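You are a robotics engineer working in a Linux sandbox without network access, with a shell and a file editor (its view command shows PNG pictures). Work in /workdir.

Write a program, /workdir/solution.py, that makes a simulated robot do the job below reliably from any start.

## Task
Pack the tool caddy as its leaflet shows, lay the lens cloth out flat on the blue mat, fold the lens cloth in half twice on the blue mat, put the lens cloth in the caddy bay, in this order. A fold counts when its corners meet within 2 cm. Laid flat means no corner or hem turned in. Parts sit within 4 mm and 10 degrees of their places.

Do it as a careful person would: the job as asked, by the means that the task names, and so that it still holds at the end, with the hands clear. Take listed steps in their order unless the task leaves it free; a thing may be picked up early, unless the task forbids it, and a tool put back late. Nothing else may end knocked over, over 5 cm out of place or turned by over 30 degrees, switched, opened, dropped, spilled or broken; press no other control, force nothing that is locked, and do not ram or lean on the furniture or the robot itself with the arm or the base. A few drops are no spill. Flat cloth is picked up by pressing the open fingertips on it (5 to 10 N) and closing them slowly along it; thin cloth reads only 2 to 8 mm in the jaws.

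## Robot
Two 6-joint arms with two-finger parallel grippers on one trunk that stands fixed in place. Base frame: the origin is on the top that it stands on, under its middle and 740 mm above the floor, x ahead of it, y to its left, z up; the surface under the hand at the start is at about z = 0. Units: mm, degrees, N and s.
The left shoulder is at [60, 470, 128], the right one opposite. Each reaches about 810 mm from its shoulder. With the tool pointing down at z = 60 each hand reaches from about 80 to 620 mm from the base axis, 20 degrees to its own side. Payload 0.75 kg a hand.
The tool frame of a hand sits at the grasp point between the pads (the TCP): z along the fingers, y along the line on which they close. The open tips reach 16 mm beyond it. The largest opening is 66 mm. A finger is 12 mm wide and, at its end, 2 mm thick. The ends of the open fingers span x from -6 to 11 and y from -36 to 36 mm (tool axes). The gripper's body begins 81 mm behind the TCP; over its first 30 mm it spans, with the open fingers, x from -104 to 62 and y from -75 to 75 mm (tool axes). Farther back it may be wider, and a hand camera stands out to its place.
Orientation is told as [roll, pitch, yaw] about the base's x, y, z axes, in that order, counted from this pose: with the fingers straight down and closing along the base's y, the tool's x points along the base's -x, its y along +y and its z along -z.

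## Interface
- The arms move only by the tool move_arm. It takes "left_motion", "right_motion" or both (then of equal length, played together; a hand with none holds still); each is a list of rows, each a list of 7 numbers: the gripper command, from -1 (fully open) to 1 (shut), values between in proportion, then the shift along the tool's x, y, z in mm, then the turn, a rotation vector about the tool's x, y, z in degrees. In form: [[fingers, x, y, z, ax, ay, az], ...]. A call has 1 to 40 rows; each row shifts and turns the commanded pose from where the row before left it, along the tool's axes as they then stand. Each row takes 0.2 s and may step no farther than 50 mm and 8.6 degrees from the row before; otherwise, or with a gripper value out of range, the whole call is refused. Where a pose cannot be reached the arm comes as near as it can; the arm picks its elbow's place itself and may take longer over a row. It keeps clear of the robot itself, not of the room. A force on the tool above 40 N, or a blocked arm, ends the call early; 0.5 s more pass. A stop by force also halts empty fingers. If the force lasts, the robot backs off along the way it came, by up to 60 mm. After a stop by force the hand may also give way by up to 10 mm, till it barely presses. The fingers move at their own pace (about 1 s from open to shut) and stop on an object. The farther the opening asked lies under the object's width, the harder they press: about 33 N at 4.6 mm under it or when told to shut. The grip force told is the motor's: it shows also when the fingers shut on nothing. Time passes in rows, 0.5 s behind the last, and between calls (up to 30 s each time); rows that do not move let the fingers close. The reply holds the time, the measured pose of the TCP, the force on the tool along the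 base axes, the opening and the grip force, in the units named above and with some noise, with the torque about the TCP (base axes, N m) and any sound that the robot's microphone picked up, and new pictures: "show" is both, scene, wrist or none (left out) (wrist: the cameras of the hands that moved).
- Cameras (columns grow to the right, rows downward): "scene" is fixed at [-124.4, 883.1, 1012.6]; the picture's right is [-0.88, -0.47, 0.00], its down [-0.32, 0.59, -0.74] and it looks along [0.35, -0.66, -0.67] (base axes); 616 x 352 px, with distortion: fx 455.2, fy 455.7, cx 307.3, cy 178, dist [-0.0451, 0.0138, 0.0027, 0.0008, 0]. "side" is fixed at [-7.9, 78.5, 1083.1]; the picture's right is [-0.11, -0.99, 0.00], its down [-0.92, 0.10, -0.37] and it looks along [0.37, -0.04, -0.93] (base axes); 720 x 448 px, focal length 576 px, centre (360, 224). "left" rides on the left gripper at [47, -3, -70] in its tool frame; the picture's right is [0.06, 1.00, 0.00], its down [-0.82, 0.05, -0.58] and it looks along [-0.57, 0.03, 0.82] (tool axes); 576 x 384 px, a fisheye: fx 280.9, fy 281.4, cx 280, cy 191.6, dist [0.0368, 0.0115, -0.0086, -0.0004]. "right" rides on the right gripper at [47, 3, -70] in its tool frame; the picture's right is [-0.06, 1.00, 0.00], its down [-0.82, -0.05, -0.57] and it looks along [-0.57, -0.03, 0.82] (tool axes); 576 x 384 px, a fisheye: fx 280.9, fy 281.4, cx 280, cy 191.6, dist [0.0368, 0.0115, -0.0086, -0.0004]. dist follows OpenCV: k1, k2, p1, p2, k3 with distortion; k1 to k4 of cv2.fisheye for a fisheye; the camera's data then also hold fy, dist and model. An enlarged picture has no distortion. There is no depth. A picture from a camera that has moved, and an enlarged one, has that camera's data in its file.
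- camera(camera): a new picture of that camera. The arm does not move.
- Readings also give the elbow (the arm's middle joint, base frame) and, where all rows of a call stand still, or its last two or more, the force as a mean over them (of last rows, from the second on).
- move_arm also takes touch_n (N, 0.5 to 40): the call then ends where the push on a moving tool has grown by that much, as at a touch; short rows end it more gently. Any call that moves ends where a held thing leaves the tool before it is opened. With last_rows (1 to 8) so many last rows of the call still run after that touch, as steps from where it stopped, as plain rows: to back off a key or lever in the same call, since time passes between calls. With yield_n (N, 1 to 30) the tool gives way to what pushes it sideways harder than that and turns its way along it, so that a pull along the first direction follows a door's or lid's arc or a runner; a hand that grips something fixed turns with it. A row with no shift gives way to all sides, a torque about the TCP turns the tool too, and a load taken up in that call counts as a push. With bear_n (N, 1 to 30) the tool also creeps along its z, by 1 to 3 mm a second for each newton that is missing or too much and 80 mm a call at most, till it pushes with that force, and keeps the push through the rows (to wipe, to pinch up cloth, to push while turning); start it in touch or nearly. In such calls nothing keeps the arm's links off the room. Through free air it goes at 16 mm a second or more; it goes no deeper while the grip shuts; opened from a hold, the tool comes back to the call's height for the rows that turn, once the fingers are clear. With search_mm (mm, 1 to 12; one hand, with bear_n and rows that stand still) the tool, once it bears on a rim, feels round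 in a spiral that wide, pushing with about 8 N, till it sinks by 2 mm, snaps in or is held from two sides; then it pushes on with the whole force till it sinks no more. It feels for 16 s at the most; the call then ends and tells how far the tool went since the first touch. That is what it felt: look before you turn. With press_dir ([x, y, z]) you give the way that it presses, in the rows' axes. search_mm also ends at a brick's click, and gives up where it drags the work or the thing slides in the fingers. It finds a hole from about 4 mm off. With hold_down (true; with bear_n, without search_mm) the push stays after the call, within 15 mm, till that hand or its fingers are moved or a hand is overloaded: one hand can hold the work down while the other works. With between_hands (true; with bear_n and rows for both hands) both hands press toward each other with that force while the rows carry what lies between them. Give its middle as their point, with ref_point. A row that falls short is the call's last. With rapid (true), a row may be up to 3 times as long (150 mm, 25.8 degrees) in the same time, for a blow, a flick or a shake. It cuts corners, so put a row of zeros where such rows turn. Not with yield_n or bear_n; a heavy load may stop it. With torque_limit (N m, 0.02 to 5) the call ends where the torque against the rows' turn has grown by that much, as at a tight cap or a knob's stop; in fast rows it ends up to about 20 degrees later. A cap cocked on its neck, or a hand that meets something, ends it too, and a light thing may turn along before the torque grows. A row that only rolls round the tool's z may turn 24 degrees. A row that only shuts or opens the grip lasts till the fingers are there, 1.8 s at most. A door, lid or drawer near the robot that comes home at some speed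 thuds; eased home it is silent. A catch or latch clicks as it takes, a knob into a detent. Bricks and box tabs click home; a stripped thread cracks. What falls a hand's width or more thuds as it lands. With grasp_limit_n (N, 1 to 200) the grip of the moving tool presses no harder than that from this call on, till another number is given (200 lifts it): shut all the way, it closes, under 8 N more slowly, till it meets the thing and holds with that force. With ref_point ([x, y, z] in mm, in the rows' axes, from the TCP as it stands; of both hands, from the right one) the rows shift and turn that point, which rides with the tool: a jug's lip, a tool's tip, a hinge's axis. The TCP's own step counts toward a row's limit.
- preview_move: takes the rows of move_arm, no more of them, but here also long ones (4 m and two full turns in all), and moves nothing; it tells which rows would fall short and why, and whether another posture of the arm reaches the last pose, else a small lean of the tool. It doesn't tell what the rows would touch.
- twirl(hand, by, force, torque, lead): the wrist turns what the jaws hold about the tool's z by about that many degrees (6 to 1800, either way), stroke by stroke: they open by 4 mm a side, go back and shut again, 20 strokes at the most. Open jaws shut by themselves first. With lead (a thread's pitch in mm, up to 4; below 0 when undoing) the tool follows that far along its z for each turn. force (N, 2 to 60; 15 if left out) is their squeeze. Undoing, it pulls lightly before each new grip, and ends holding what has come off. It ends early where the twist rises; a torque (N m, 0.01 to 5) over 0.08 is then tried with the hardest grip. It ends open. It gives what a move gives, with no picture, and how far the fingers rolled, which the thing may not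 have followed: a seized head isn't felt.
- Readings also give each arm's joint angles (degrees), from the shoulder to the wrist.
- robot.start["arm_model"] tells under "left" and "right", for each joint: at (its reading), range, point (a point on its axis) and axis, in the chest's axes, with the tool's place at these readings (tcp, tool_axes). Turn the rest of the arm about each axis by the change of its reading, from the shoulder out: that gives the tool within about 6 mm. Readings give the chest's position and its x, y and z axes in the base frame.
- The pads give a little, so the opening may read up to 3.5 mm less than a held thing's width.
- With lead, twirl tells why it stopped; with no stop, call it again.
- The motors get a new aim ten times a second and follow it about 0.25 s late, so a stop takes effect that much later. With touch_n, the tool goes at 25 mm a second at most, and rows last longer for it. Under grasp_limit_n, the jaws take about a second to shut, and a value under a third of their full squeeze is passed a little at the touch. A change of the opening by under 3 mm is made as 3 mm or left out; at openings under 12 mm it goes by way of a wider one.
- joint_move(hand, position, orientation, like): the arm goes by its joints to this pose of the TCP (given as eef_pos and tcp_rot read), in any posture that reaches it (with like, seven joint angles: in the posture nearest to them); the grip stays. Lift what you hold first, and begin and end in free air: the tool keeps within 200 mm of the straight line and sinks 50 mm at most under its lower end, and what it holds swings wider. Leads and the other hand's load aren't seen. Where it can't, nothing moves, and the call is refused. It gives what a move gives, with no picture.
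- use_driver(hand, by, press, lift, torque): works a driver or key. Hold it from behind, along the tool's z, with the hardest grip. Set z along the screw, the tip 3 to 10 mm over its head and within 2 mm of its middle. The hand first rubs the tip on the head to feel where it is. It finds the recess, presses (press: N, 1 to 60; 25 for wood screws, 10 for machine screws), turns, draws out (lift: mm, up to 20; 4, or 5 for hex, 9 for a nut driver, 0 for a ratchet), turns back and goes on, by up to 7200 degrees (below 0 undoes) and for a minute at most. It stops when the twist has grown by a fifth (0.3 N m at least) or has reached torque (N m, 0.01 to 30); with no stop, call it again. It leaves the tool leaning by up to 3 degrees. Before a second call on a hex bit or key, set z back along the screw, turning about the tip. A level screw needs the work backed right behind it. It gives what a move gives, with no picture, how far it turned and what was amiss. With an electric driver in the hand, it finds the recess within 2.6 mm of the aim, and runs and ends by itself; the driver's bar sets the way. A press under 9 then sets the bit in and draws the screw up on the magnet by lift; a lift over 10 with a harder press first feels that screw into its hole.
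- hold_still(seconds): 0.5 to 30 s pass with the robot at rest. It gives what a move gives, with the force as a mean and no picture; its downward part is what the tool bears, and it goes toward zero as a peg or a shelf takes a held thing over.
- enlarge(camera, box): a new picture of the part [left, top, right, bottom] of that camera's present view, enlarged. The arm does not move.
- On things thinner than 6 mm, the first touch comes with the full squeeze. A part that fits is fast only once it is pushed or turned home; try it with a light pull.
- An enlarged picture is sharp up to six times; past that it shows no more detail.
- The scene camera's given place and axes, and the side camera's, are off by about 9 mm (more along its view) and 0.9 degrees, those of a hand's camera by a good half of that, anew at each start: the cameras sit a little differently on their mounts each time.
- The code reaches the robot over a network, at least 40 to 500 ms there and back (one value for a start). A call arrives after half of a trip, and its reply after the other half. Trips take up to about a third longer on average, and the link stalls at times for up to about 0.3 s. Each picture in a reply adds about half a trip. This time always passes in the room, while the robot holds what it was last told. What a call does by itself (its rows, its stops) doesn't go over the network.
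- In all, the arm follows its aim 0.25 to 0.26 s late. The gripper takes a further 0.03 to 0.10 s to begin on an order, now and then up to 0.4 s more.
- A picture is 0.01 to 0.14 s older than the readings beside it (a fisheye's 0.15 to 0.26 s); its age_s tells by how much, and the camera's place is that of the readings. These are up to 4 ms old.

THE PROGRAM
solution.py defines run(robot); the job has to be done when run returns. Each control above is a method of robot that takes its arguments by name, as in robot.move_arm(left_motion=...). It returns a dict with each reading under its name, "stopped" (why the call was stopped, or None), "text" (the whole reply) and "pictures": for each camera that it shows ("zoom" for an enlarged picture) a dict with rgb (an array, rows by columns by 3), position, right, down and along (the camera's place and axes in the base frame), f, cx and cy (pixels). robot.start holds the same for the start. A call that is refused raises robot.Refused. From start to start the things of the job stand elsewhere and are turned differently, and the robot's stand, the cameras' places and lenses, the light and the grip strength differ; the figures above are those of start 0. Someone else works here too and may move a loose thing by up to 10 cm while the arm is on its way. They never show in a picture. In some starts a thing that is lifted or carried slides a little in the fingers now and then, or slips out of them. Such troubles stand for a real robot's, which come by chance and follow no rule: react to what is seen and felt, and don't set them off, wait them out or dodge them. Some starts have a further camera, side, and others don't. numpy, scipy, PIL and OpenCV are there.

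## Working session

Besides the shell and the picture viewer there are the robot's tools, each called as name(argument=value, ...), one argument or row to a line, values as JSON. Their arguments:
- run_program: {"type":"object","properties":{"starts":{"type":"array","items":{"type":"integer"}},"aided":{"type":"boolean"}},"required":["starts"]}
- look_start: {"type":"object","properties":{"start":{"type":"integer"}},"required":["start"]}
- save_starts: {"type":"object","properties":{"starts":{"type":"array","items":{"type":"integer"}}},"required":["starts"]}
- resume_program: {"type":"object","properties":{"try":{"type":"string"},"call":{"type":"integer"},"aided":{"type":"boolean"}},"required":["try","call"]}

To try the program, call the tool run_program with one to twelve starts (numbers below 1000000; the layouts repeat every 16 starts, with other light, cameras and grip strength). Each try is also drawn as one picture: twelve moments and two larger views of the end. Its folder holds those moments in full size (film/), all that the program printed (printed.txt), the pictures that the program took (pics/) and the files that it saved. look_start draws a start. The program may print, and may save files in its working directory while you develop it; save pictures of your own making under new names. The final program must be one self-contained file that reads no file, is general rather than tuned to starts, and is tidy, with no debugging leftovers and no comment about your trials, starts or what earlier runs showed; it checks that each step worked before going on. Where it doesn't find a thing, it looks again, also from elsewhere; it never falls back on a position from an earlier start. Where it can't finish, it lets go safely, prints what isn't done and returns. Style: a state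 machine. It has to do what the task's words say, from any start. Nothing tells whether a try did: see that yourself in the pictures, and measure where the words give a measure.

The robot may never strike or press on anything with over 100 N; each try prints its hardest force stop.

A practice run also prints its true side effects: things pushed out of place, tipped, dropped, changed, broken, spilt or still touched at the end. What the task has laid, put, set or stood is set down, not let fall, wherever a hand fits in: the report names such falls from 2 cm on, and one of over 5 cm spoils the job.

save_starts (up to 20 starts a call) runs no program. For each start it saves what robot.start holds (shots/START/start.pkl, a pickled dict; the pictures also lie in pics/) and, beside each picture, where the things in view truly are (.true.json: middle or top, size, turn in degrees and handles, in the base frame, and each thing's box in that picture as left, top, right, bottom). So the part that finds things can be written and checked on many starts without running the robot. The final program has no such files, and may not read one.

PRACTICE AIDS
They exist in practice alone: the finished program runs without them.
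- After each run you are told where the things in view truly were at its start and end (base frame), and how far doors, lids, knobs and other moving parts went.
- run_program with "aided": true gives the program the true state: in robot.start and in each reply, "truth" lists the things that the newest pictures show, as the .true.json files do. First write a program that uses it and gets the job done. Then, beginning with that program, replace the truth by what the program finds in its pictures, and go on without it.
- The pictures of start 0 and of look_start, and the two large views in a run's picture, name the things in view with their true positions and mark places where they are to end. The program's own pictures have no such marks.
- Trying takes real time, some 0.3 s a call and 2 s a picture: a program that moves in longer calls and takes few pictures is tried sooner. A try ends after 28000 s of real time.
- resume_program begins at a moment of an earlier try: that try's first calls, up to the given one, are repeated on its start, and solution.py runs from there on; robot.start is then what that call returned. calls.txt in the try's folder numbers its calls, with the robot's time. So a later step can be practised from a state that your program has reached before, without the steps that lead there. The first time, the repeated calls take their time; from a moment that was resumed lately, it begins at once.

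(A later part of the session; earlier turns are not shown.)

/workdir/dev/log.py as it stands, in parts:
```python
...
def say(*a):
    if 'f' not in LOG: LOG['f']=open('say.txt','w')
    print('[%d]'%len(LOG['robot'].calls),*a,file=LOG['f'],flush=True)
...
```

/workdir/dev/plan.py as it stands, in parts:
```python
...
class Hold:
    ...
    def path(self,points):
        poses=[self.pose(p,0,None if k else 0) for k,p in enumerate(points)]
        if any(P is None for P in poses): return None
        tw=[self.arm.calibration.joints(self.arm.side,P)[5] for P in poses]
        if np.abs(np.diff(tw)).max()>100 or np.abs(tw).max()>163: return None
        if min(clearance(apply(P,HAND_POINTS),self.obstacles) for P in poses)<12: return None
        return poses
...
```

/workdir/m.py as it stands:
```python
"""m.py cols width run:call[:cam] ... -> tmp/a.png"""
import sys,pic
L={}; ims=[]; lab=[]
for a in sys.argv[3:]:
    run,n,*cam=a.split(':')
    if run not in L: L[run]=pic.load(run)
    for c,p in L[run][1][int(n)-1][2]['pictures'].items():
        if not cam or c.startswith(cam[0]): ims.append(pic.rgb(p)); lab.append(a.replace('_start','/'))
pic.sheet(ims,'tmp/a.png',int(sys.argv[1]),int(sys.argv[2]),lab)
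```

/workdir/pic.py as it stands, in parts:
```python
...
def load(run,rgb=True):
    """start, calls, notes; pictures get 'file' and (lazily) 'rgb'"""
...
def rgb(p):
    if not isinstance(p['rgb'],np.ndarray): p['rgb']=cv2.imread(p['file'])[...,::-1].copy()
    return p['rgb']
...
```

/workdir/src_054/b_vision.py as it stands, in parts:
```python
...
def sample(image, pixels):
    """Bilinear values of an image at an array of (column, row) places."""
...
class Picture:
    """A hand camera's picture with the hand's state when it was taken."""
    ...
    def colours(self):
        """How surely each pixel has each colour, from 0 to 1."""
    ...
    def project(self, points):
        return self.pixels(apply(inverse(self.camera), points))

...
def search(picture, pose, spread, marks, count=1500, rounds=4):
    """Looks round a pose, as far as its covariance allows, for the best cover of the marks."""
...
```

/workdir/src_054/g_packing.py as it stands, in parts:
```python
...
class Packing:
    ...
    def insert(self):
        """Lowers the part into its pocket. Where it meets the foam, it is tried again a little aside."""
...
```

View /workdir/tmp/a.png

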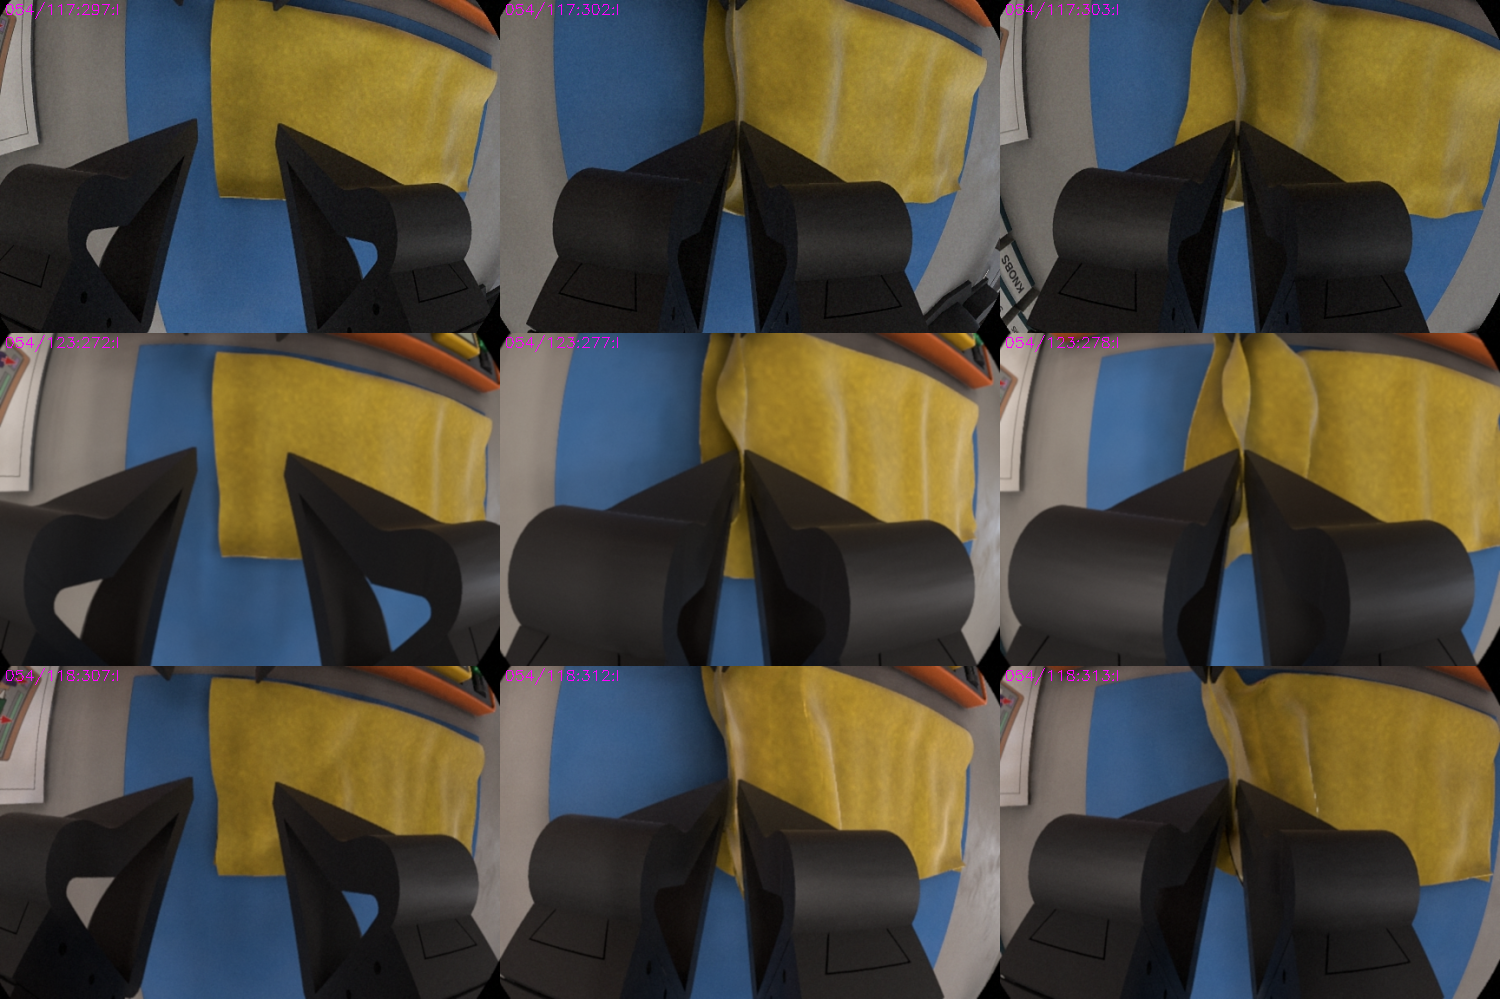

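```bash
cd /workdir; grep -c "aside 40" runs/054_start*/say.txt | tr '\n' ' ' | sed 's/runs.054_start//g; s/.say.txt//g'; echo; cat > tmp/catch.py <<'F'
import sys,glob,re,numpy as np
def C(line):
    m=re.search(r'(-?\d+,-?\d+,-?\d+ ){4}open',line)
    return m and np.array([list(map(int,p.split(','))) for p in m[0].split()[:4]])
V=lambda t:np.array(list(map(int,t.split(','))))
for d in sorted(glob.glob('runs/'+sys.argv[1]+'*')):
    L=[l for l in open(d+'/say.txt') if 'why' not in l]
    ii=[i for i,l in enumerate(L) if '>> fold_once' in l]
    if not ii: continue
    i=ii[-1]; c=C([l for l in L[:i] if 'overview' in l][-1]); k=np.argsort(c[:,0]); n,f=k[:2],k[2:]; order=[n[c[n,1].argmax()],f[c[f,1].argmax()],f[c[f,1].argmin()],n[c[n,1].argmin()]]
    for t,i in enumerate(i for i,l in enumerate(L) if '>> fold_twice' in l):
        S=L[i:]; S=S[:next((j for j,l in enumerate(S) if '<< fold_tw' in l),len(S))]
        j=next((j for j,l in enumerate(S) if 'lifts clear' in l),None)
        if j is None or t>=int(sys.argv[2]): continue
        leads=[l for l in S[:j] if 'lead l' in l and ' r ' in l]
        a=V(re.search(r'l at (\S+)',[l for l in S if ' pinch ' in l and 'l at' in l][-1])[1])
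        b=C(leads[0])[order]; up=C(leads[-1])[order]; o=re.findall(r' o(\S+)',leads[-1])[:2]
        pr=[l for l in S if 'press l' in l][-1]
        print(d[5:8],d[-2:],t,*[x.replace(' ','') for x in re.findall(r"\('[lr]', (.*?)\)",''.join(S))[:2]],'o',*o,'bot d%d a%d z%d'%(b[1,0]-a[0],b[1,1]-a[1],b[1,2]),'top d%d a%d z%d'%(b[2,0]-a[0],b[2,1]-a[1],b[2,2]),'up z',up[1,2],up[2,2],S[j].split()[-1],re.sub(r'\s+',' ',re.search(r'l (F.*?) r F',pr)[1]))
F
python3 tmp/catch.py '0[45][894]' 1
```

```text
117:0 118:0 119:0 120:0 121:0 122:0 123:0 124:0 125:0 126:0 127:0 128:0 Traceback (most recent call last):
  File "/workdir/tmp/catch.py", line 7, in <module>
    L=[l for l in open(d+'/say.txt') if 'why' not in l]
                  ~~~~^^^^^^^^^^^^^^
FileNotFoundError: [Errno 2] No such file or directory: 'runs/044_start63/say.txt'
```

```bash
cd /workdir; cat dev/x10.py | head -20; tail -c 600 dev/x11.py | tail -5 | cut -c1-100; grep -n "^def run\|^def trial\|^trial" solution.py; for r in 047 048 054; do python3 tmp/catch.py $r 1; done
```

```text
def corner_near(w,p):
    t=true_cloth(w)
    return '' if t is None else ' '.join(ints(q) for q in t[0] if np.linalg.norm(q-p)<45)
spy(Hands,'smooth',lambda h,r,s:say('    stroke layers',s.layers,'end',ints(s.end),'|',corner_near(h.place,s.end)))
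spy(Cloth,'lifts_clear',lambda c,r,*a:say('    lifts clear',r))
def nudge2(h,start,shift,f=Hands.nudge):
    f(h,start,shift); say('    nudge',ints(start),ints(shift),'tip',*[ints(a.tip) for a in h.holds],'|',cloth_line(h.place))
Hands.nudge=nudge2
spy(Cloth,'worst_miss',lambda c,r,*a:say('    miss',ints(r[1]),'at',ints(r[0]),'lower',ints(c.lower[:2,3]),'%.1f'%yaw_of(c.lower)))
def variant(n): pass
def lead_spy(h,r,tracks,*a):
    if len(next(iter(tracks.values())))>9 and all(t[-1].opening==0 for t in tracks.values()): say(' 
spy(Hands,'lead',lead_spy)
2918:def run(robot):
2976:def run(robot):
3050:def trial(robot):
054 17 0 -1,-16 1,-32 o 1.6 2.2 bot d20 a45 z3 top d21 a46 z14 up z 8 58 False F-6,5,9 off [ 1.9 -2.7 1.3] tilt [0.5 0.3]
054 18 0 -1,-28 1,-24 o 3.3 2.0 bot d25 a44 z5 top d21 a50 z6 up z 44 62 False F-7,7,7 off [ 1.4 -1.5 1.9] tilt [0.6 0.6]
054 19 0 -1,-28 1,-24 o 1.6 2.2 bot d22 a45 z3 top d20 a48 z14 up z 13 43 False F-8,7,8 off [ 2.5 -2.7 2. ] tilt [0.4 0.5]Traceback (most recent call last):
  File "/workdir/tmp/catch.py", line 19, in <module>
    print(d[5:8],d[-2:],t,*[x.replace(' ','') for x in re.findall(r"\('[lr]', (.*?)\)",''.join(S))[:2]],'o',*o,'bot d%d a%d z%d'%(b[1,0]-a[0],b[1,1]-a[1],b[1,2]),'top d%d a%d z%d'%(b[2,0]-a[0],b[2,1]-a[1],b[2,2]),'up z',up[1,2],up[2,2],S[j].split()[-1],re.sub(r'\s+',' ',re.search(r'l (F.*?) r F',pr)[1]))
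                                                                                                                                                                                                                                                                               ~~~~~~~~~~~~~~~~~~~~~~~~~~~~~^^^
TypeError: 'NoneType' object is not subscriptable
Traceback (most recent call last):
  File "/workdir/tmp/catch.py", line 19, in <module>
    print(d[5:8],d[-2:],t,*[x.replace(' ','') for x in re.findall(r"\('[lr]', (.*?)\)",''.join(S))[:2]],'o',*o,'bot d%d a%d z%d'%(b[1,0]-a[0],b[1,1]-a[1],b[1,2]),'top d%d a%d z%d'%(b[2,0]-a[0],b[2,1]-a[1],b[2,2]),'up z',up[1,2],up[2,2],S[j].split()[-1],re.sub(r'\s+',' ',re.search(r'l (F.*?) r F',pr)[1]))
                                                                                                                                                                                                                                                                               ~~~~~~~~~~~~~~~~~~~~~~~~~~~~~^^^
TypeError: 'NoneType' object is not subscriptable
Traceback (most recent call last):
  File "/workdir/tmp/catch.py", line 19, in <module>
    print(d[5:8],d[-2:],t,*[x.replace(' ','') for x in re.findall(r"\('[lr]', (.*?)\)",''.join(S))[:2]],'o',*o,'bot d%d a%d z%d'%(b[1,0]-a[0],b[1,1]-a[1],b[1,2]),'top d%d a%d z%d'%(b[2,0]-a[0],b[2,1]-a[1],b[2,2]),'up z',up[1,2],up[2,2],S[j].split()[-1],re.sub(r'\s+',' ',re.search(r'l (F.*?) r F',pr)[1]))
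                                                                                                                                                                                                                                                                               ~~~~~~~~~~~~~~~~~~~~~~~~~~~~~^^^
TypeError: 'NoneType' object is not subscriptable
```

```bash
cd /workdir; sed -i "s/pr=\[l for l in S if 'press l' in l\]\[-1\]/pr=[l for l in S if 'press l' in l and ' r F' in l][-1]/" tmp/catch.py; for r in 047 048 049 054; do python3 tmp/catch.py $r 1; done | sed 's/ off / /; s/ tilt//'
```

```text
047 83 0 -1,-16 1,-20 o 2.1 2.0 bot d19 a22 z3 top d26 a29 z11 up z 43 46 True F-8,7,7 [ 4.2 -4.3 1.8] [0.7 0.8]
047 84 0 -1,-16 1,-24 o 2.0 2.2 bot d25 a26 z6 top d23 a32 z16 up z 60 64 True F-5,4,10 [ 2.5 -2.2 1.3] [0.5 0.6]
047 85 0 -1,-12 -1,40 o 2.5 1.6 bot d19 a27 z3 top d22 a36 z3 up z 56 53 True F-7,5,9 [ 1.2 -0.5 0.8] [0.4 0.3]
047 87 0 -1,-16 1,-24 o 3.8 1.6 bot d26 a23 z3 top d20 a29 z17 up z 35 50 True F-8,7,10 [ 1.7 -1.6 1.4] [0.5 0.6]
047 88 0 -1,-12 1,-20 o 1.6 1.6 bot d18 a30 z3 top d21 a32 z3 up z 4 50 False F0,1,15 [ 1.5 -0.1 0.3] [0.5 0.5]
047 89 0 -1,-24 -1,28 o 2.3 2.0 bot d21 a30 z3 top d24 a29 z13 up z 5 43 False F-7,6,7 [ 2.9 -2.2 2.2] [0.5 0.4]
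047 90 0 -1,-24 1,-16 o 1.8 1.6 bot d24 a20 z3 top d23 a35 z5 up z 43 57 True F0,1,10 [ 1.4 -2.4 -0.5] [0.4 0.6]
047 91 0 -1,-20 1,-20 o 1.6 1.4 bot d19 a30 z3 top d22 a29 z13 up z 10 47 False F-7,6,7 [ 3.2 -2.6 2. ] [0.3 0.6]
048 01 0 -1,-4 1,-32 o 2.7 9.0 bot d21 a21 z3 top d24 a25 z13 up z 38 60 True F-1,2,13 [ 1. -0.6 1.6] [0.1 0.2]
048 02 0 -1,-28 1,-12 o 2.0 2.3 bot d26 a26 z10 top d29 a29 z13 up z 55 65 True F-7,6,8 [ 4. -2.7 0.9] [0.3 0.9]
048 03 0 -1,-16 1,-20 o 8.4 1.9 bot d26 a22 z3 top d24 a26 z13 up z 3 60 False F-8,6,9 [0.2 0.3 1.1] [0.2 0.4]
048 16 0 -1,-28 -1,24 o 3.7 1.5 bot d24 a21 z3 top d23 a25 z12 up z 33 50 True F-7,5,8 [ 3.5 -4. 2.4] [0.5 0.6]
048 92 0 -1,-16 1,-20 o 3.2 1.9 bot d23 a23 z4 top d25 a27 z11 up z 38 46 True F-7,6,7 [ 3.1 -2.5 1.4] [0.5 0.6]
048 93 0 -1,-28 -1,24 o 7.9 2.2 bot d27 a22 z4 top d26 a26 z13 up z 3 55 False F-7,5,6 [ 4.1 -2.2 1.9] [0.4 0.4]
048 95 0 -1,-16 1,-24 o 2.4 2.0 bot d21 a25 z9 top d24 a22 z12 up z 55 61 True F-6,5,7 [ 2.8 -2.7 0.7] [0.5 0.8]
048 96 0 -1,-20 -1,40 o 2.2 1.9 bot d27 a22 z3 top d20 a32 z11 up z 38 50 True F-8,5,8 [ 1.9 -0.9 2.7] [0.4 0.5]
048 97 0 -1,-20 1,-20 o 2.4 2.6 bot d27 a31 z5 top d17 a27 z8 up z 42 61 True F-6,6,6 [ 3. -3.4 1.5] [0.3 0.6]
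048 98 0 -1,-20 1,-16 o 3.1 1.9 bot d18 a24 z3 top d26 a26 z7 up z 37 45 True F-8,7,8 [ 2. -0.6 1.1] [0.5 0.6]
048 99 0 -1,-8 1,-20 o 1.7 1.7 bot d19 a23 z3 top d25 a24 z11 up z 46 45 True F-8,6,6 [ 2.9 -3. 1.6] [0.8 0.6]
049 04 0 1,28 1,-16 o 2.1 2.1 bot d17 a26 z3 top d27 a22 z7 up z 50 54 True F-7,6,8 [ 2. -2.8 0.9] [-0.5 -0.5]
049 05 0 1,28 1,-20 o 1.7 1.7 bot d17 a27 z3 top d24 a10 z16 up z 10 56 False F-8,6,7 [ 1.1 -1.7 1.8] [-0.6 -0.3]
049 08 0 1,28 1,-24 o 2.7 2.9 bot d31 a28 z3 top d45 a-5 z4 up z 40 35 False F-5,6,10 [ 2.1 -1.9 1.1] [-0.3 -0.6]
049 10 0 1,28 1,-20 o 3.7 1.7 bot d15 a27 z6 top d24 a12 z3 up z 42 43 True F-6,5,9 [ 1.1 -0.3 0.7] [-0.1 -0.5]
049 11 0 1,4 -1,40 o 2.4 2.2 bot d76 a-70 z13 top d3 a26 z19 up z 55 43 True F-7,6,9 [ 2.4 -2.8 1.4] [-0.3 -0.4]
049 12 0 1,20 1,-28 o 2.2 1.9 bot d27 a30 z7 top d22 a24 z8 up z 51 51 False F-7,5,10 [ 2.3 -1.3 0.9] [-0.4 -0.5]
049 13 0 1,24 1,-24 o 1.9 1.5 bot d25 a14 z3 top d27 a-14 z8 up z 39 33 False F-9,8,7 [ 3.2 -1.3 1. ] [-0.1 -0.5]
049 15 0 1,28 1,-20 o 2.0 4.0 bot d27 a31 z3 top d26 a17 z4 up z 63 64 False F-8,6,7 [ 2.3 -1.3 1.1] [-0.4 -0.3]
054 17 0 -1,-16 1,-32 o 1.6 2.2 bot d20 a45 z3 top d21 a46 z14 up z 8 58 False F-6,5,9 [ 1.9 -2.7 1.3] [0.5 0.3]
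054 18 0 -1,-28 1,-24 o 3.3 2.0 bot d25 a44 z5 top d21 a50 z6 up z 44 62 False F-7,7,7 [ 1.4 -1.5 1.9] [0.6 0.6]
054 19 0 -1,-28 1,-24 o 1.6 2.2 bot d22 a45 z3 top d20 a48 z14 up z 13 43 False F-8,7,8 [ 2.5 -2.7 2. ] [0.4 0.5]
054 20 0 -1,-20 1,-28 o 3.0 3.3 bot d22 a48 z3 top d22 a51 z12 up z 44 58 True F-6,5,9 [ 2.8 -2.3 0.7] [0.4 0.6]
054 21 0 -1,-24 1,-24 o 1.9 1.9 bot d18 a50 z3 top d24 a46 z14 up z 6 59 False F-7,7,10 [ 2.3 -1.8 1.6] [0.1 0.6]
054 22 0 -1,-28 1,-20 o 2.0 1.8 bot d23 a42 z3 top d23 a48 z13 up z 40 58 True F-7,7,10 [ 3. -3.5 1.5] [0.4 0.8]
054 23 0 -1,-32 1,-20 o 1.7 1.7 bot d19 a51 z3 top d21 a49 z13 up z 14 54 False F-4,3,7 [ 4. -2.4 1.5] [0.3 0.8]
054 24 0 -1,-28 1,-24 o 3.4 2.0 bot d23 a37 z3 top d24 a48 z11 up z 42 53 False F-7,6,8 [ 2.2 -2.2 1.3] [0.5 0.6]
054 25 0 -1,-28 1,-24 o 2.0 2.6 bot d23 a34 z3 top d24 a48 z14 up z 50 63 True F-6,5,9 [2.9 1.2 1.1] [0.4 0.5]
054 27 0 -1,-24 1,-28 o 1.9 1.8 bot d19 a43 z3 top d23 a47 z14 up z 26 60 False F-7,6,8 [ 2.6 -2.1 1.7] [0.7 0.4]
054 28 0 -1,-28 -1,36 o 2.1 1.8 bot d17 a45 z3 top d26 a47 z12 up z 3 48 False F-8,6,8 [ 4. -3. 1.6] [0.4 0.7]
```

```bash
cd /workdir; grep -n "lifts clear" runs/054_start12[047]/say.txt | cut -c10-80; python3 m.py 4 1500 054_start118:313 054_start117:319 054_start123:292 054_start128:294 054_start124:$(grep -m1 "lifts clear" runs/054_start124/say.txt | sed 's/^.\([0-9]*\).*/\1/') 054_start120:$(grep -m1 "lifts clear" runs/054_start120/say.txt | sed 's/^.\([0-9]*\).*/\1/'); grep -n "def cloth_at" -A12 src/*.py
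```

```text
start120/say.txt:292:[298]     lifts clear True
start124/say.txt:276:[285]     lifts clear False
start124/say.txt:292:[299]     lifts clear False
start124/say.txt:308:[313]     lifts clear False
start124/say.txt:324:[327]     lifts clear True
start127/say.txt:310:[308]     lifts clear False
start127/say.txt:326:[324]     lifts clear False
start127/say.txt:342:[337]     lifts clear True
src/h_outline.py:35:def cloth_at(picture, points):
src/h_outline.py-36-    return picture.shows(points) & (sample(picture.colours["yellow"], picture.project(points)) > 0.5)
src/h_outline.py-37-
src/h_outline.py-38-
src/h_outline.py-39-@dataclass
src/h_outline.py-40-class Corner:
src/h_outline.py-41-    pose: np.ndarray        # where the two hems meet, with x along one of them
src/h_outline.py-42-    side: int               # the other hem runs to the left of that (1) or to the right (-1)
src/h_outline.py-43-    missing: float          # how far the cloth stays away from that place
src/h_outline.py-44-
src/h_outline.py-45-    @property
src/h_outline.py-46-    def point(self):
src/h_outline.py-47-        return self.pose[:3, 3]
```

View /workdir/tmp/a.png

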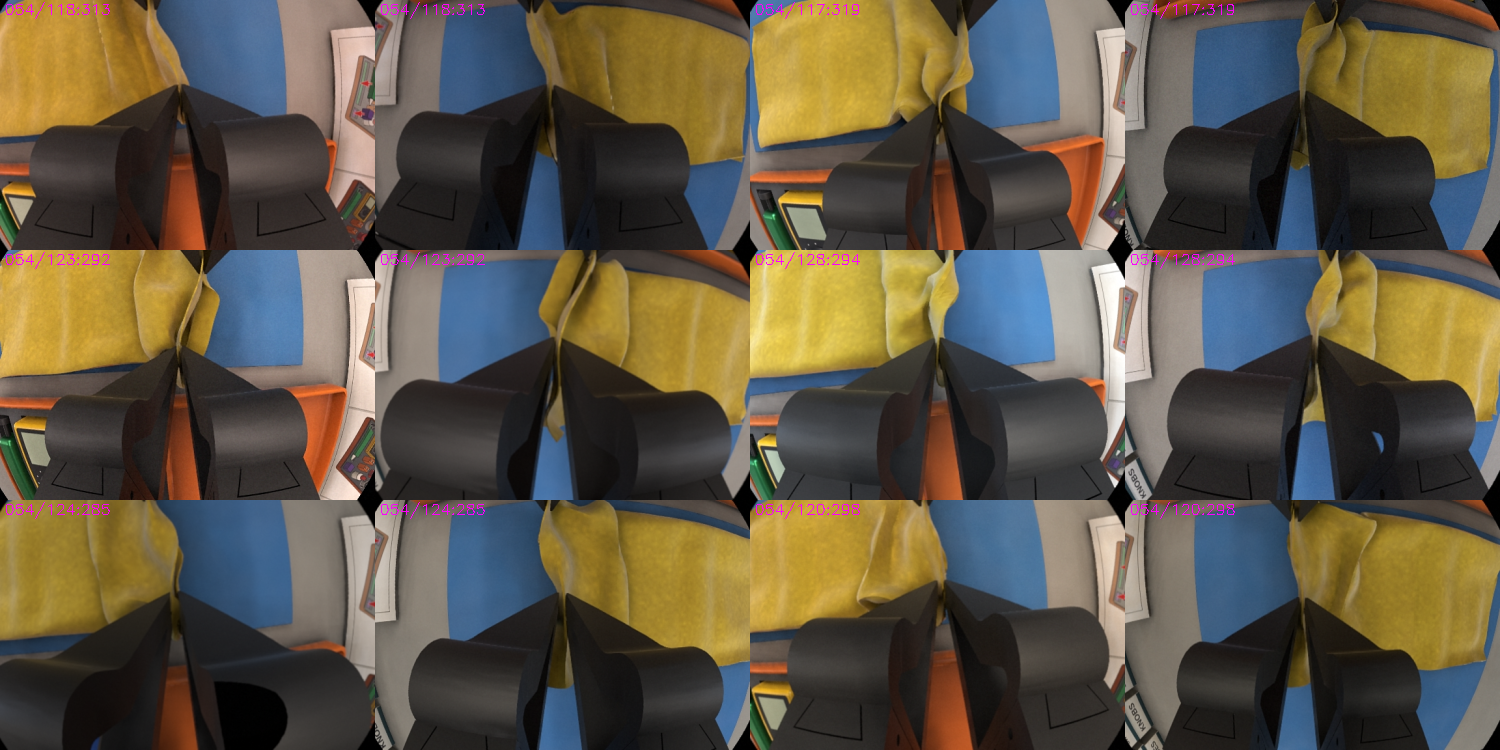

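```bash
cd /workdir; sed -n 1,25p pic.py; grep -n "class Picture" -A52 src/b_vision.py | head -90
```

```text
import sys,glob,pickle,os,cv2,numpy as np
def load(run,rgb=True):
    """start, calls, notes; pictures get 'file' and (lazily) 'rgb'"""
    d=run if os.path.isdir(run) else 'runs/'+run
    st,calls,notes=pickle.load(open(d+'/log.pkl','rb'))
    files={}
    for f in sorted(glob.glob(d+'/pics/*.png'),key=lambda f:int(os.path.basename(f).split('_')[0])):
        n,cam=os.path.basename(f)[:-4].split('_',1); files.setdefault(cam,[]).append(f)
    need={}
    for c in calls:
        for cam,p in c[2]['pictures'].items(): need.setdefault(cam,[]).append(p)
    for cam,ps in need.items():
        for p,f in zip(ps,files[cam][-len(ps):]): p['file']=f
    return st,calls,notes
def rgb(p):
    if not isinstance(p['rgb'],np.ndarray): p['rgb']=cv2.imread(p['file'])[...,::-1].copy()
    return p['rgb']
def sheet(ims,out,cols,width,labels=None):
    cell=width//cols; rs=[cv2.resize(i,(cell,int(i.shape[0]*cell/i.shape[1])),interpolation=cv2.INTER_AREA if cell<i.shape[1] else cv2.INTER_CUBIC) for i in ims]
    rows=[]
    for k in range(0,len(rs),cols):
        h=max(i.shape[0] for i in rs[k:k+cols]); row=np.zeros((h,cell*cols,3),np.uint8)
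        for j,i in enumerate(rs[k:k+cols]):
            row[:i.shape[0],j*cell:(j+1)*cell]=i
            if labels: cv2.putText(row,str(labels[k+j]),(j*cell+4,14),0,0.5,(255,0,255),1)
25:class Picture:
26-    """A hand camera's picture with the hand's state when it was taken."""
27-
28-    def __init__(self, data, side, joints, opening, tool, camera):
29-        self.side, self.joints, self.opening = side, joints, opening
30-        self.tool, self.camera = tool, camera
31-        self.focal = np.array([data["f"], data.get("fy", data["f"])])
32-        self.centre = np.array([data["cx"], data["cy"]])
33-        self.bend = np.r_[np.asarray(data["dist"], float)[3::-1], 1.0]
34-        self.size = np.array(data["rgb"].shape[1::-1])
35-        self.rgb = self._balanced(cv2.GaussianBlur(data["rgb"].astype(np.float32), (0, 0), 0.7))
36-        self.contrast = 16 * np.sqrt(self.rgb)
37-        self.hue, self.saturation, self.value = cv2.split(cv2.cvtColor(self.rgb, cv2.COLOR_RGB2HSV))
38-
39-    @staticmethod
40-    def _balanced(rgb):
41-        """Takes out the colour cast, so that the grey top comes out grey."""
42-        pixels = rgb[::4, ::4].reshape(-1, 3) + 1
43-        pixels = pixels[(pixels.min(1) > 45) & (pixels.max(1) < 240)]
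44-        gain = np.ones(3, np.float32)
45-        for limit in (0.3, 0.15):
46-            shown = pixels * gain
47-            grey = pixels[shown.min(1) > (1 - limit) * shown.max(1)]
48-            if len(grey) > 200:
49-                gain = 1 / np.median(grey / grey.mean(1, keepdims=True), axis=0)
50-        return rgb * gain
51-
52-    @cached_property
53-    def colours(self):
54-        """How surely each pixel has each colour, from 0 to 1."""
55-        vivid = ramp(self.saturation, 0.18, 0.32) * ramp(self.value, 18, 34)
56-        maps = {name: vivid * ramp((high - low) / 2 - np.abs(wrap(self.hue - (low + high) / 2)), -2, 2)
57-                for name, (low, high) in HUES.items()}
58-        maps["plain"] = 1 - ramp(self.saturation, 0.28, 0.42) * ramp(self.value, 18, 34)
59-        shade = self.value / self._ground(1 - vivid)
60-        maps["dark"] = ramp(shade, 0.76, 0.58) * maps["plain"]
61-        maps["light"] = ramp(shade, 1.05, 1.3) * maps["plain"]
62-        return maps
63-
64-    def _ground(self, grey):
65-        """Brightness that the bare top has about each pixel."""
66-        value, grey = self.value[::4, ::4], grey[::4, ::4]
67-        ground = np.quantile(value[grey >= np.median(grey)], 0.65)
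68-        for _ in range(4):
69-            weight = 1e-3 + grey * (value > 0.72 * ground) * (value < 1.3 * ground)
70-            ground = blurred(weight * value, 8) / blurred(weight, 8)
71-        return cv2.resize(ground + 1, self.value.shape[::-1])
72-
73-    def pixels(self, local):
74-        """Pixels of points given in the camera's axes."""
75-        radius = np.hypot(local[..., 0], local[..., 1]) + 1e-9
76-        angle = np.minimum(np.arctan2(radius, local[..., 2]), 1.5)
77-        stretch = angle * np.polyval(self.bend, angle ** 2) / radius
```

```bash
cd /workdir; cat > tmp/clear.py <<'F'
import sys,glob,re,numpy as np,cv2
sys.path.insert(0,'.')
import pic,lib as S
def C(line):
    m=re.search(r'(-?\d+,-?\d+,-?\d+ ){4}open',line)
    return m and np.array([list(map(int,p.split(','))) for p in m[0].split()[:4]])
for d in sorted(sum((glob.glob('runs/'+a+'*') for a in sys.argv[1:]),[])):
    L=[l for l in open(d+'/say.txt') if 'why' not in l]
    ii=[i for i,l in enumerate(L) if '>> fold_once' in l]
    if not ii or not any('lifts clear' in l for l in L): continue
    i=ii[-1]; c=C([l for l in L[:i] if 'overview' in l][-1]); k=np.argsort(c[:,0]); n,f=k[:2],k[2:]; order=[n[c[n,1].argmax()],f[c[f,1].argmax()],f[c[f,1].argmin()],n[c[n,1].argmin()]]
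    calls=pic.load(d)[1]
    for t,j in enumerate([j for j,l in enumerate(L) if 'lifts clear' in l][:3]):
        r=calls[int(re.match(r'\[(\d+)',L[j])[1])-1][2]; up=C(L[j-1])
        if up is None: continue
        up=up[order]
        tl,tr=(np.array(r[s+'_eef_pos']) for s in ('left','right')); out=[]
        tips={}
        for s in ('left','right'):
            R=S.Rotation.from_euler('xyz',r[s+'_tcp_rot'],degrees=True).as_matrix()@np.diag([-1,1,-1]); tips[s]=np.array(r[s+'_eef_pos'])+R@[2.5,0,16]
        v=(tips['left']-tips['right'])*(1,1,0); v/=np.linalg.norm(v); u=np.array([v[1],-v[0],0])
        for s in ('left','right'):
            p=r['pictures'][s]; pic.rgb(p); cam=np.eye(4); cam[:3,:3]=np.c_[p['right'],p['down'],p['along']]; cam[:3,3]=p['position']
            P=S.Picture(p,s,None,0,None,cam); b=np.arange(0,60,1.0); row=[]
            gap=np.linalg.norm((tips['left']-tips['right'])[:2]); base=tips[s]+(v*gap*(s=='right') if 0 else 0)
            for lat in (-0.25,0.0,0.25,0.5,0.75):   # from the left tip toward the right one
                o=tips[s]+v*gap*((s=='right')-lat); pts=o+b[:,None]*u; pts[:,2]=tips[s][2]-38
                px=P.project(pts); y=(S.sample(P.colours['yellow'],px)>0.5)
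                row.append(int(b[y].max()) if y.any() else 0)
            out.append(' '.join('%2d'%x for x in row))
        print(d[5:8],d[-2:],t,'MISS' if up[1,2]<22 else 'ok  ','%2d'%up[1,2],L[j].split()[-1][0],'| l',out[0],'| r',out[1])
F
python3 tmp/clear.py 047 048 054 | sort -k4,4 -s
```

```text
047 81 0 MISS  3 F | l  0 31 29 24 15 | r 20 21 20 14  0
047 88 0 MISS  4 F | l 29 35 28 20 15 | r 39 35 31 24 17
047 89 0 MISS  5 F | l  0 37 26 20 15 | r  0 28 22 15  7
047 89 1 MISS  3 F | l  0  7 32 23 11 | r 32 32 31 18  4
047 89 2 MISS  5 F | l  0 24 50 38 22 | r 42 42 47 34 22
047 91 0 MISS 10 F | l 33 29 25 16  5 | r 39 36 33 23  9
048 03 0 MISS  3 F | l  0 43 36 35 32 | r 37 33 28 23 17
048 93 0 MISS  3 F | l  0  0 28 17  9 | r  0  0  2  0 14
054 17 0 MISS  8 F | l 40 36 33 32 32 | r 42 38 33 32 31
054 19 0 MISS 13 F | l 10 43 38 33 28 | r 50 43 35 27 20
054 21 0 MISS  6 F | l 10 33 30 28 26 | r 31 28 26 23 19
054 23 0 MISS 14 F | l  9  7 33 29 23 | r 45 40 34 27 18
054 28 0 MISS  3 F | l  1  0 20 17 16 | r 36 34 25 18 11
047 80 0 ok   40 T | l  0  0  0  0  0 | r  9  6  7  7  0
047 81 1 ok   38 T | l  0  0  2 10  4 | r  0  0  0  0  0
047 82 0 ok   47 T | l  0  3  0  0  2 | r  0  0  2  7  9
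047 83 0 ok   43 T | l  1  2  6  7  8 | r  0  0  0  0  0
047 84 0 ok   60 T | l  0  0  0  0  0 | r  0  0  2  1  0
047 85 0 ok   56 T | l  0  0  7 10 12 | r 14 28 19  9  0
047 86 0 ok   41 T | l  0  0  0  0  5 | r  0  0  0  3  8
047 87 0 ok   35 T | l  0  0  0  0  1 | r  0  0  0  0  0
047 88 1 ok   38 T | l  0  0  0  0  0 | r  4  3  2  4  4
047 90 0 ok   43 T | l  0  2  2  2  2 | r  2  0  0  0  0
047 91 1 ok   59 T | l  0  0  0  0  0 | r 11 11 11 10  9
048 01 0 ok   38 T | l  0  0  0  0  1 | r  0  0  0  3  2
048 02 0 ok   55 T | l  0  0  0  1  4 | r  0  0  0  0  0
048 03 1 ok   37 T | l  1  3 11 12 13 | r 19 12  0 15  0
048 16 0 ok   33 T | l  0  0  0  0  0 | r  1  6  2 10  3
048 92 0 ok   38 T | l  4  0  0  1  1 | r  7  4  3  4  7
048 93 1 ok   38 F | l  0  0  4 11 14 | r  0  3  6 13 16
048 93 2 ok   39 T | l  0  0  0  1  4 | r  0  0  0  9 11
048 95 0 ok   55 T | l  0  0  0  0  0 | r  0  0  0  0  0
048 96 0 ok   38 T | l  0  0  0  0  0 | r 25 22 21 17  0
048 97 0 ok   42 T | l  0  0  0  0  0 | r  0  0  0  0  0
048 98 0 ok   37 T | l  0  0  0  0  0 | r  4  0  0  0  0
048 99 0 ok   46 T | l  0  0  0  0  0 | r  0  0  0  0  0
054 17 1 ok   44 F | l  0  8 14 21 29 | r 10 15 22 25 27
054 18 0 ok   44 F | l  8  9  8 10 16 | r  0  0  1  5  8
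054 18 1 ok   43 F | l 10 13 13 23 26 | r  1  6  8  6  1
054 18 2 ok   46 F | l  5 11 17 21 18 | r  1  3  1  1  2
054 19 1 ok   51 T | l  6  7  8  8  7 | r 10 10  9  7  6
054 20 0 ok   44 T | l 11  9 10 12  9 | r 17 16 17 19 14
054 21 1 ok   32 F | l  6 11 21 33 38 | r 10 21 30 31 31
054 21 2 ok   31 T | l  0 12 15 13 13 | r 11 10  8  9  7
054 22 0 ok   40 T | l 13 11  9  7  7 | r  3  2  1  1  0
054 23 1 ok   63 F | l  8  7 18 23 21 | r 12 10 22 21 19
054 23 2 ok   40 F | l  5  7  7  7 12 | r 11 13 15 17 12
054 24 0 ok   42 F | l 14  4  3  4  0 | r 10 12 15 13  4
054 24 1 ok   48 F | l  4  2  1  0  0 | r 14 13  9  5  4
054 24 2 ok   39 F | l  2  3  5  4  0 | r 21 22 20  4  0
054 25 0 ok   50 T | l  3  5  0  1  3 | r  0  0  2  3  2
054 27 0 ok   26 F | l  1 42 33 30 30 | r 50 43 33 34 30
054 27 1 ok   34 F | l  0  5  9 11  9 | r 15 18 16 15  9
054 27 2 ok   43 T | l  5  4  5  7  6 | r 15 14 13 13 12
054 28 1 ok   40 F | l  0  0  2  8  6 | r 16 19 17  9  8
054 28 2 ok   41 F | l  0  0  3  4  4 | r  0  0  0  0  0
```

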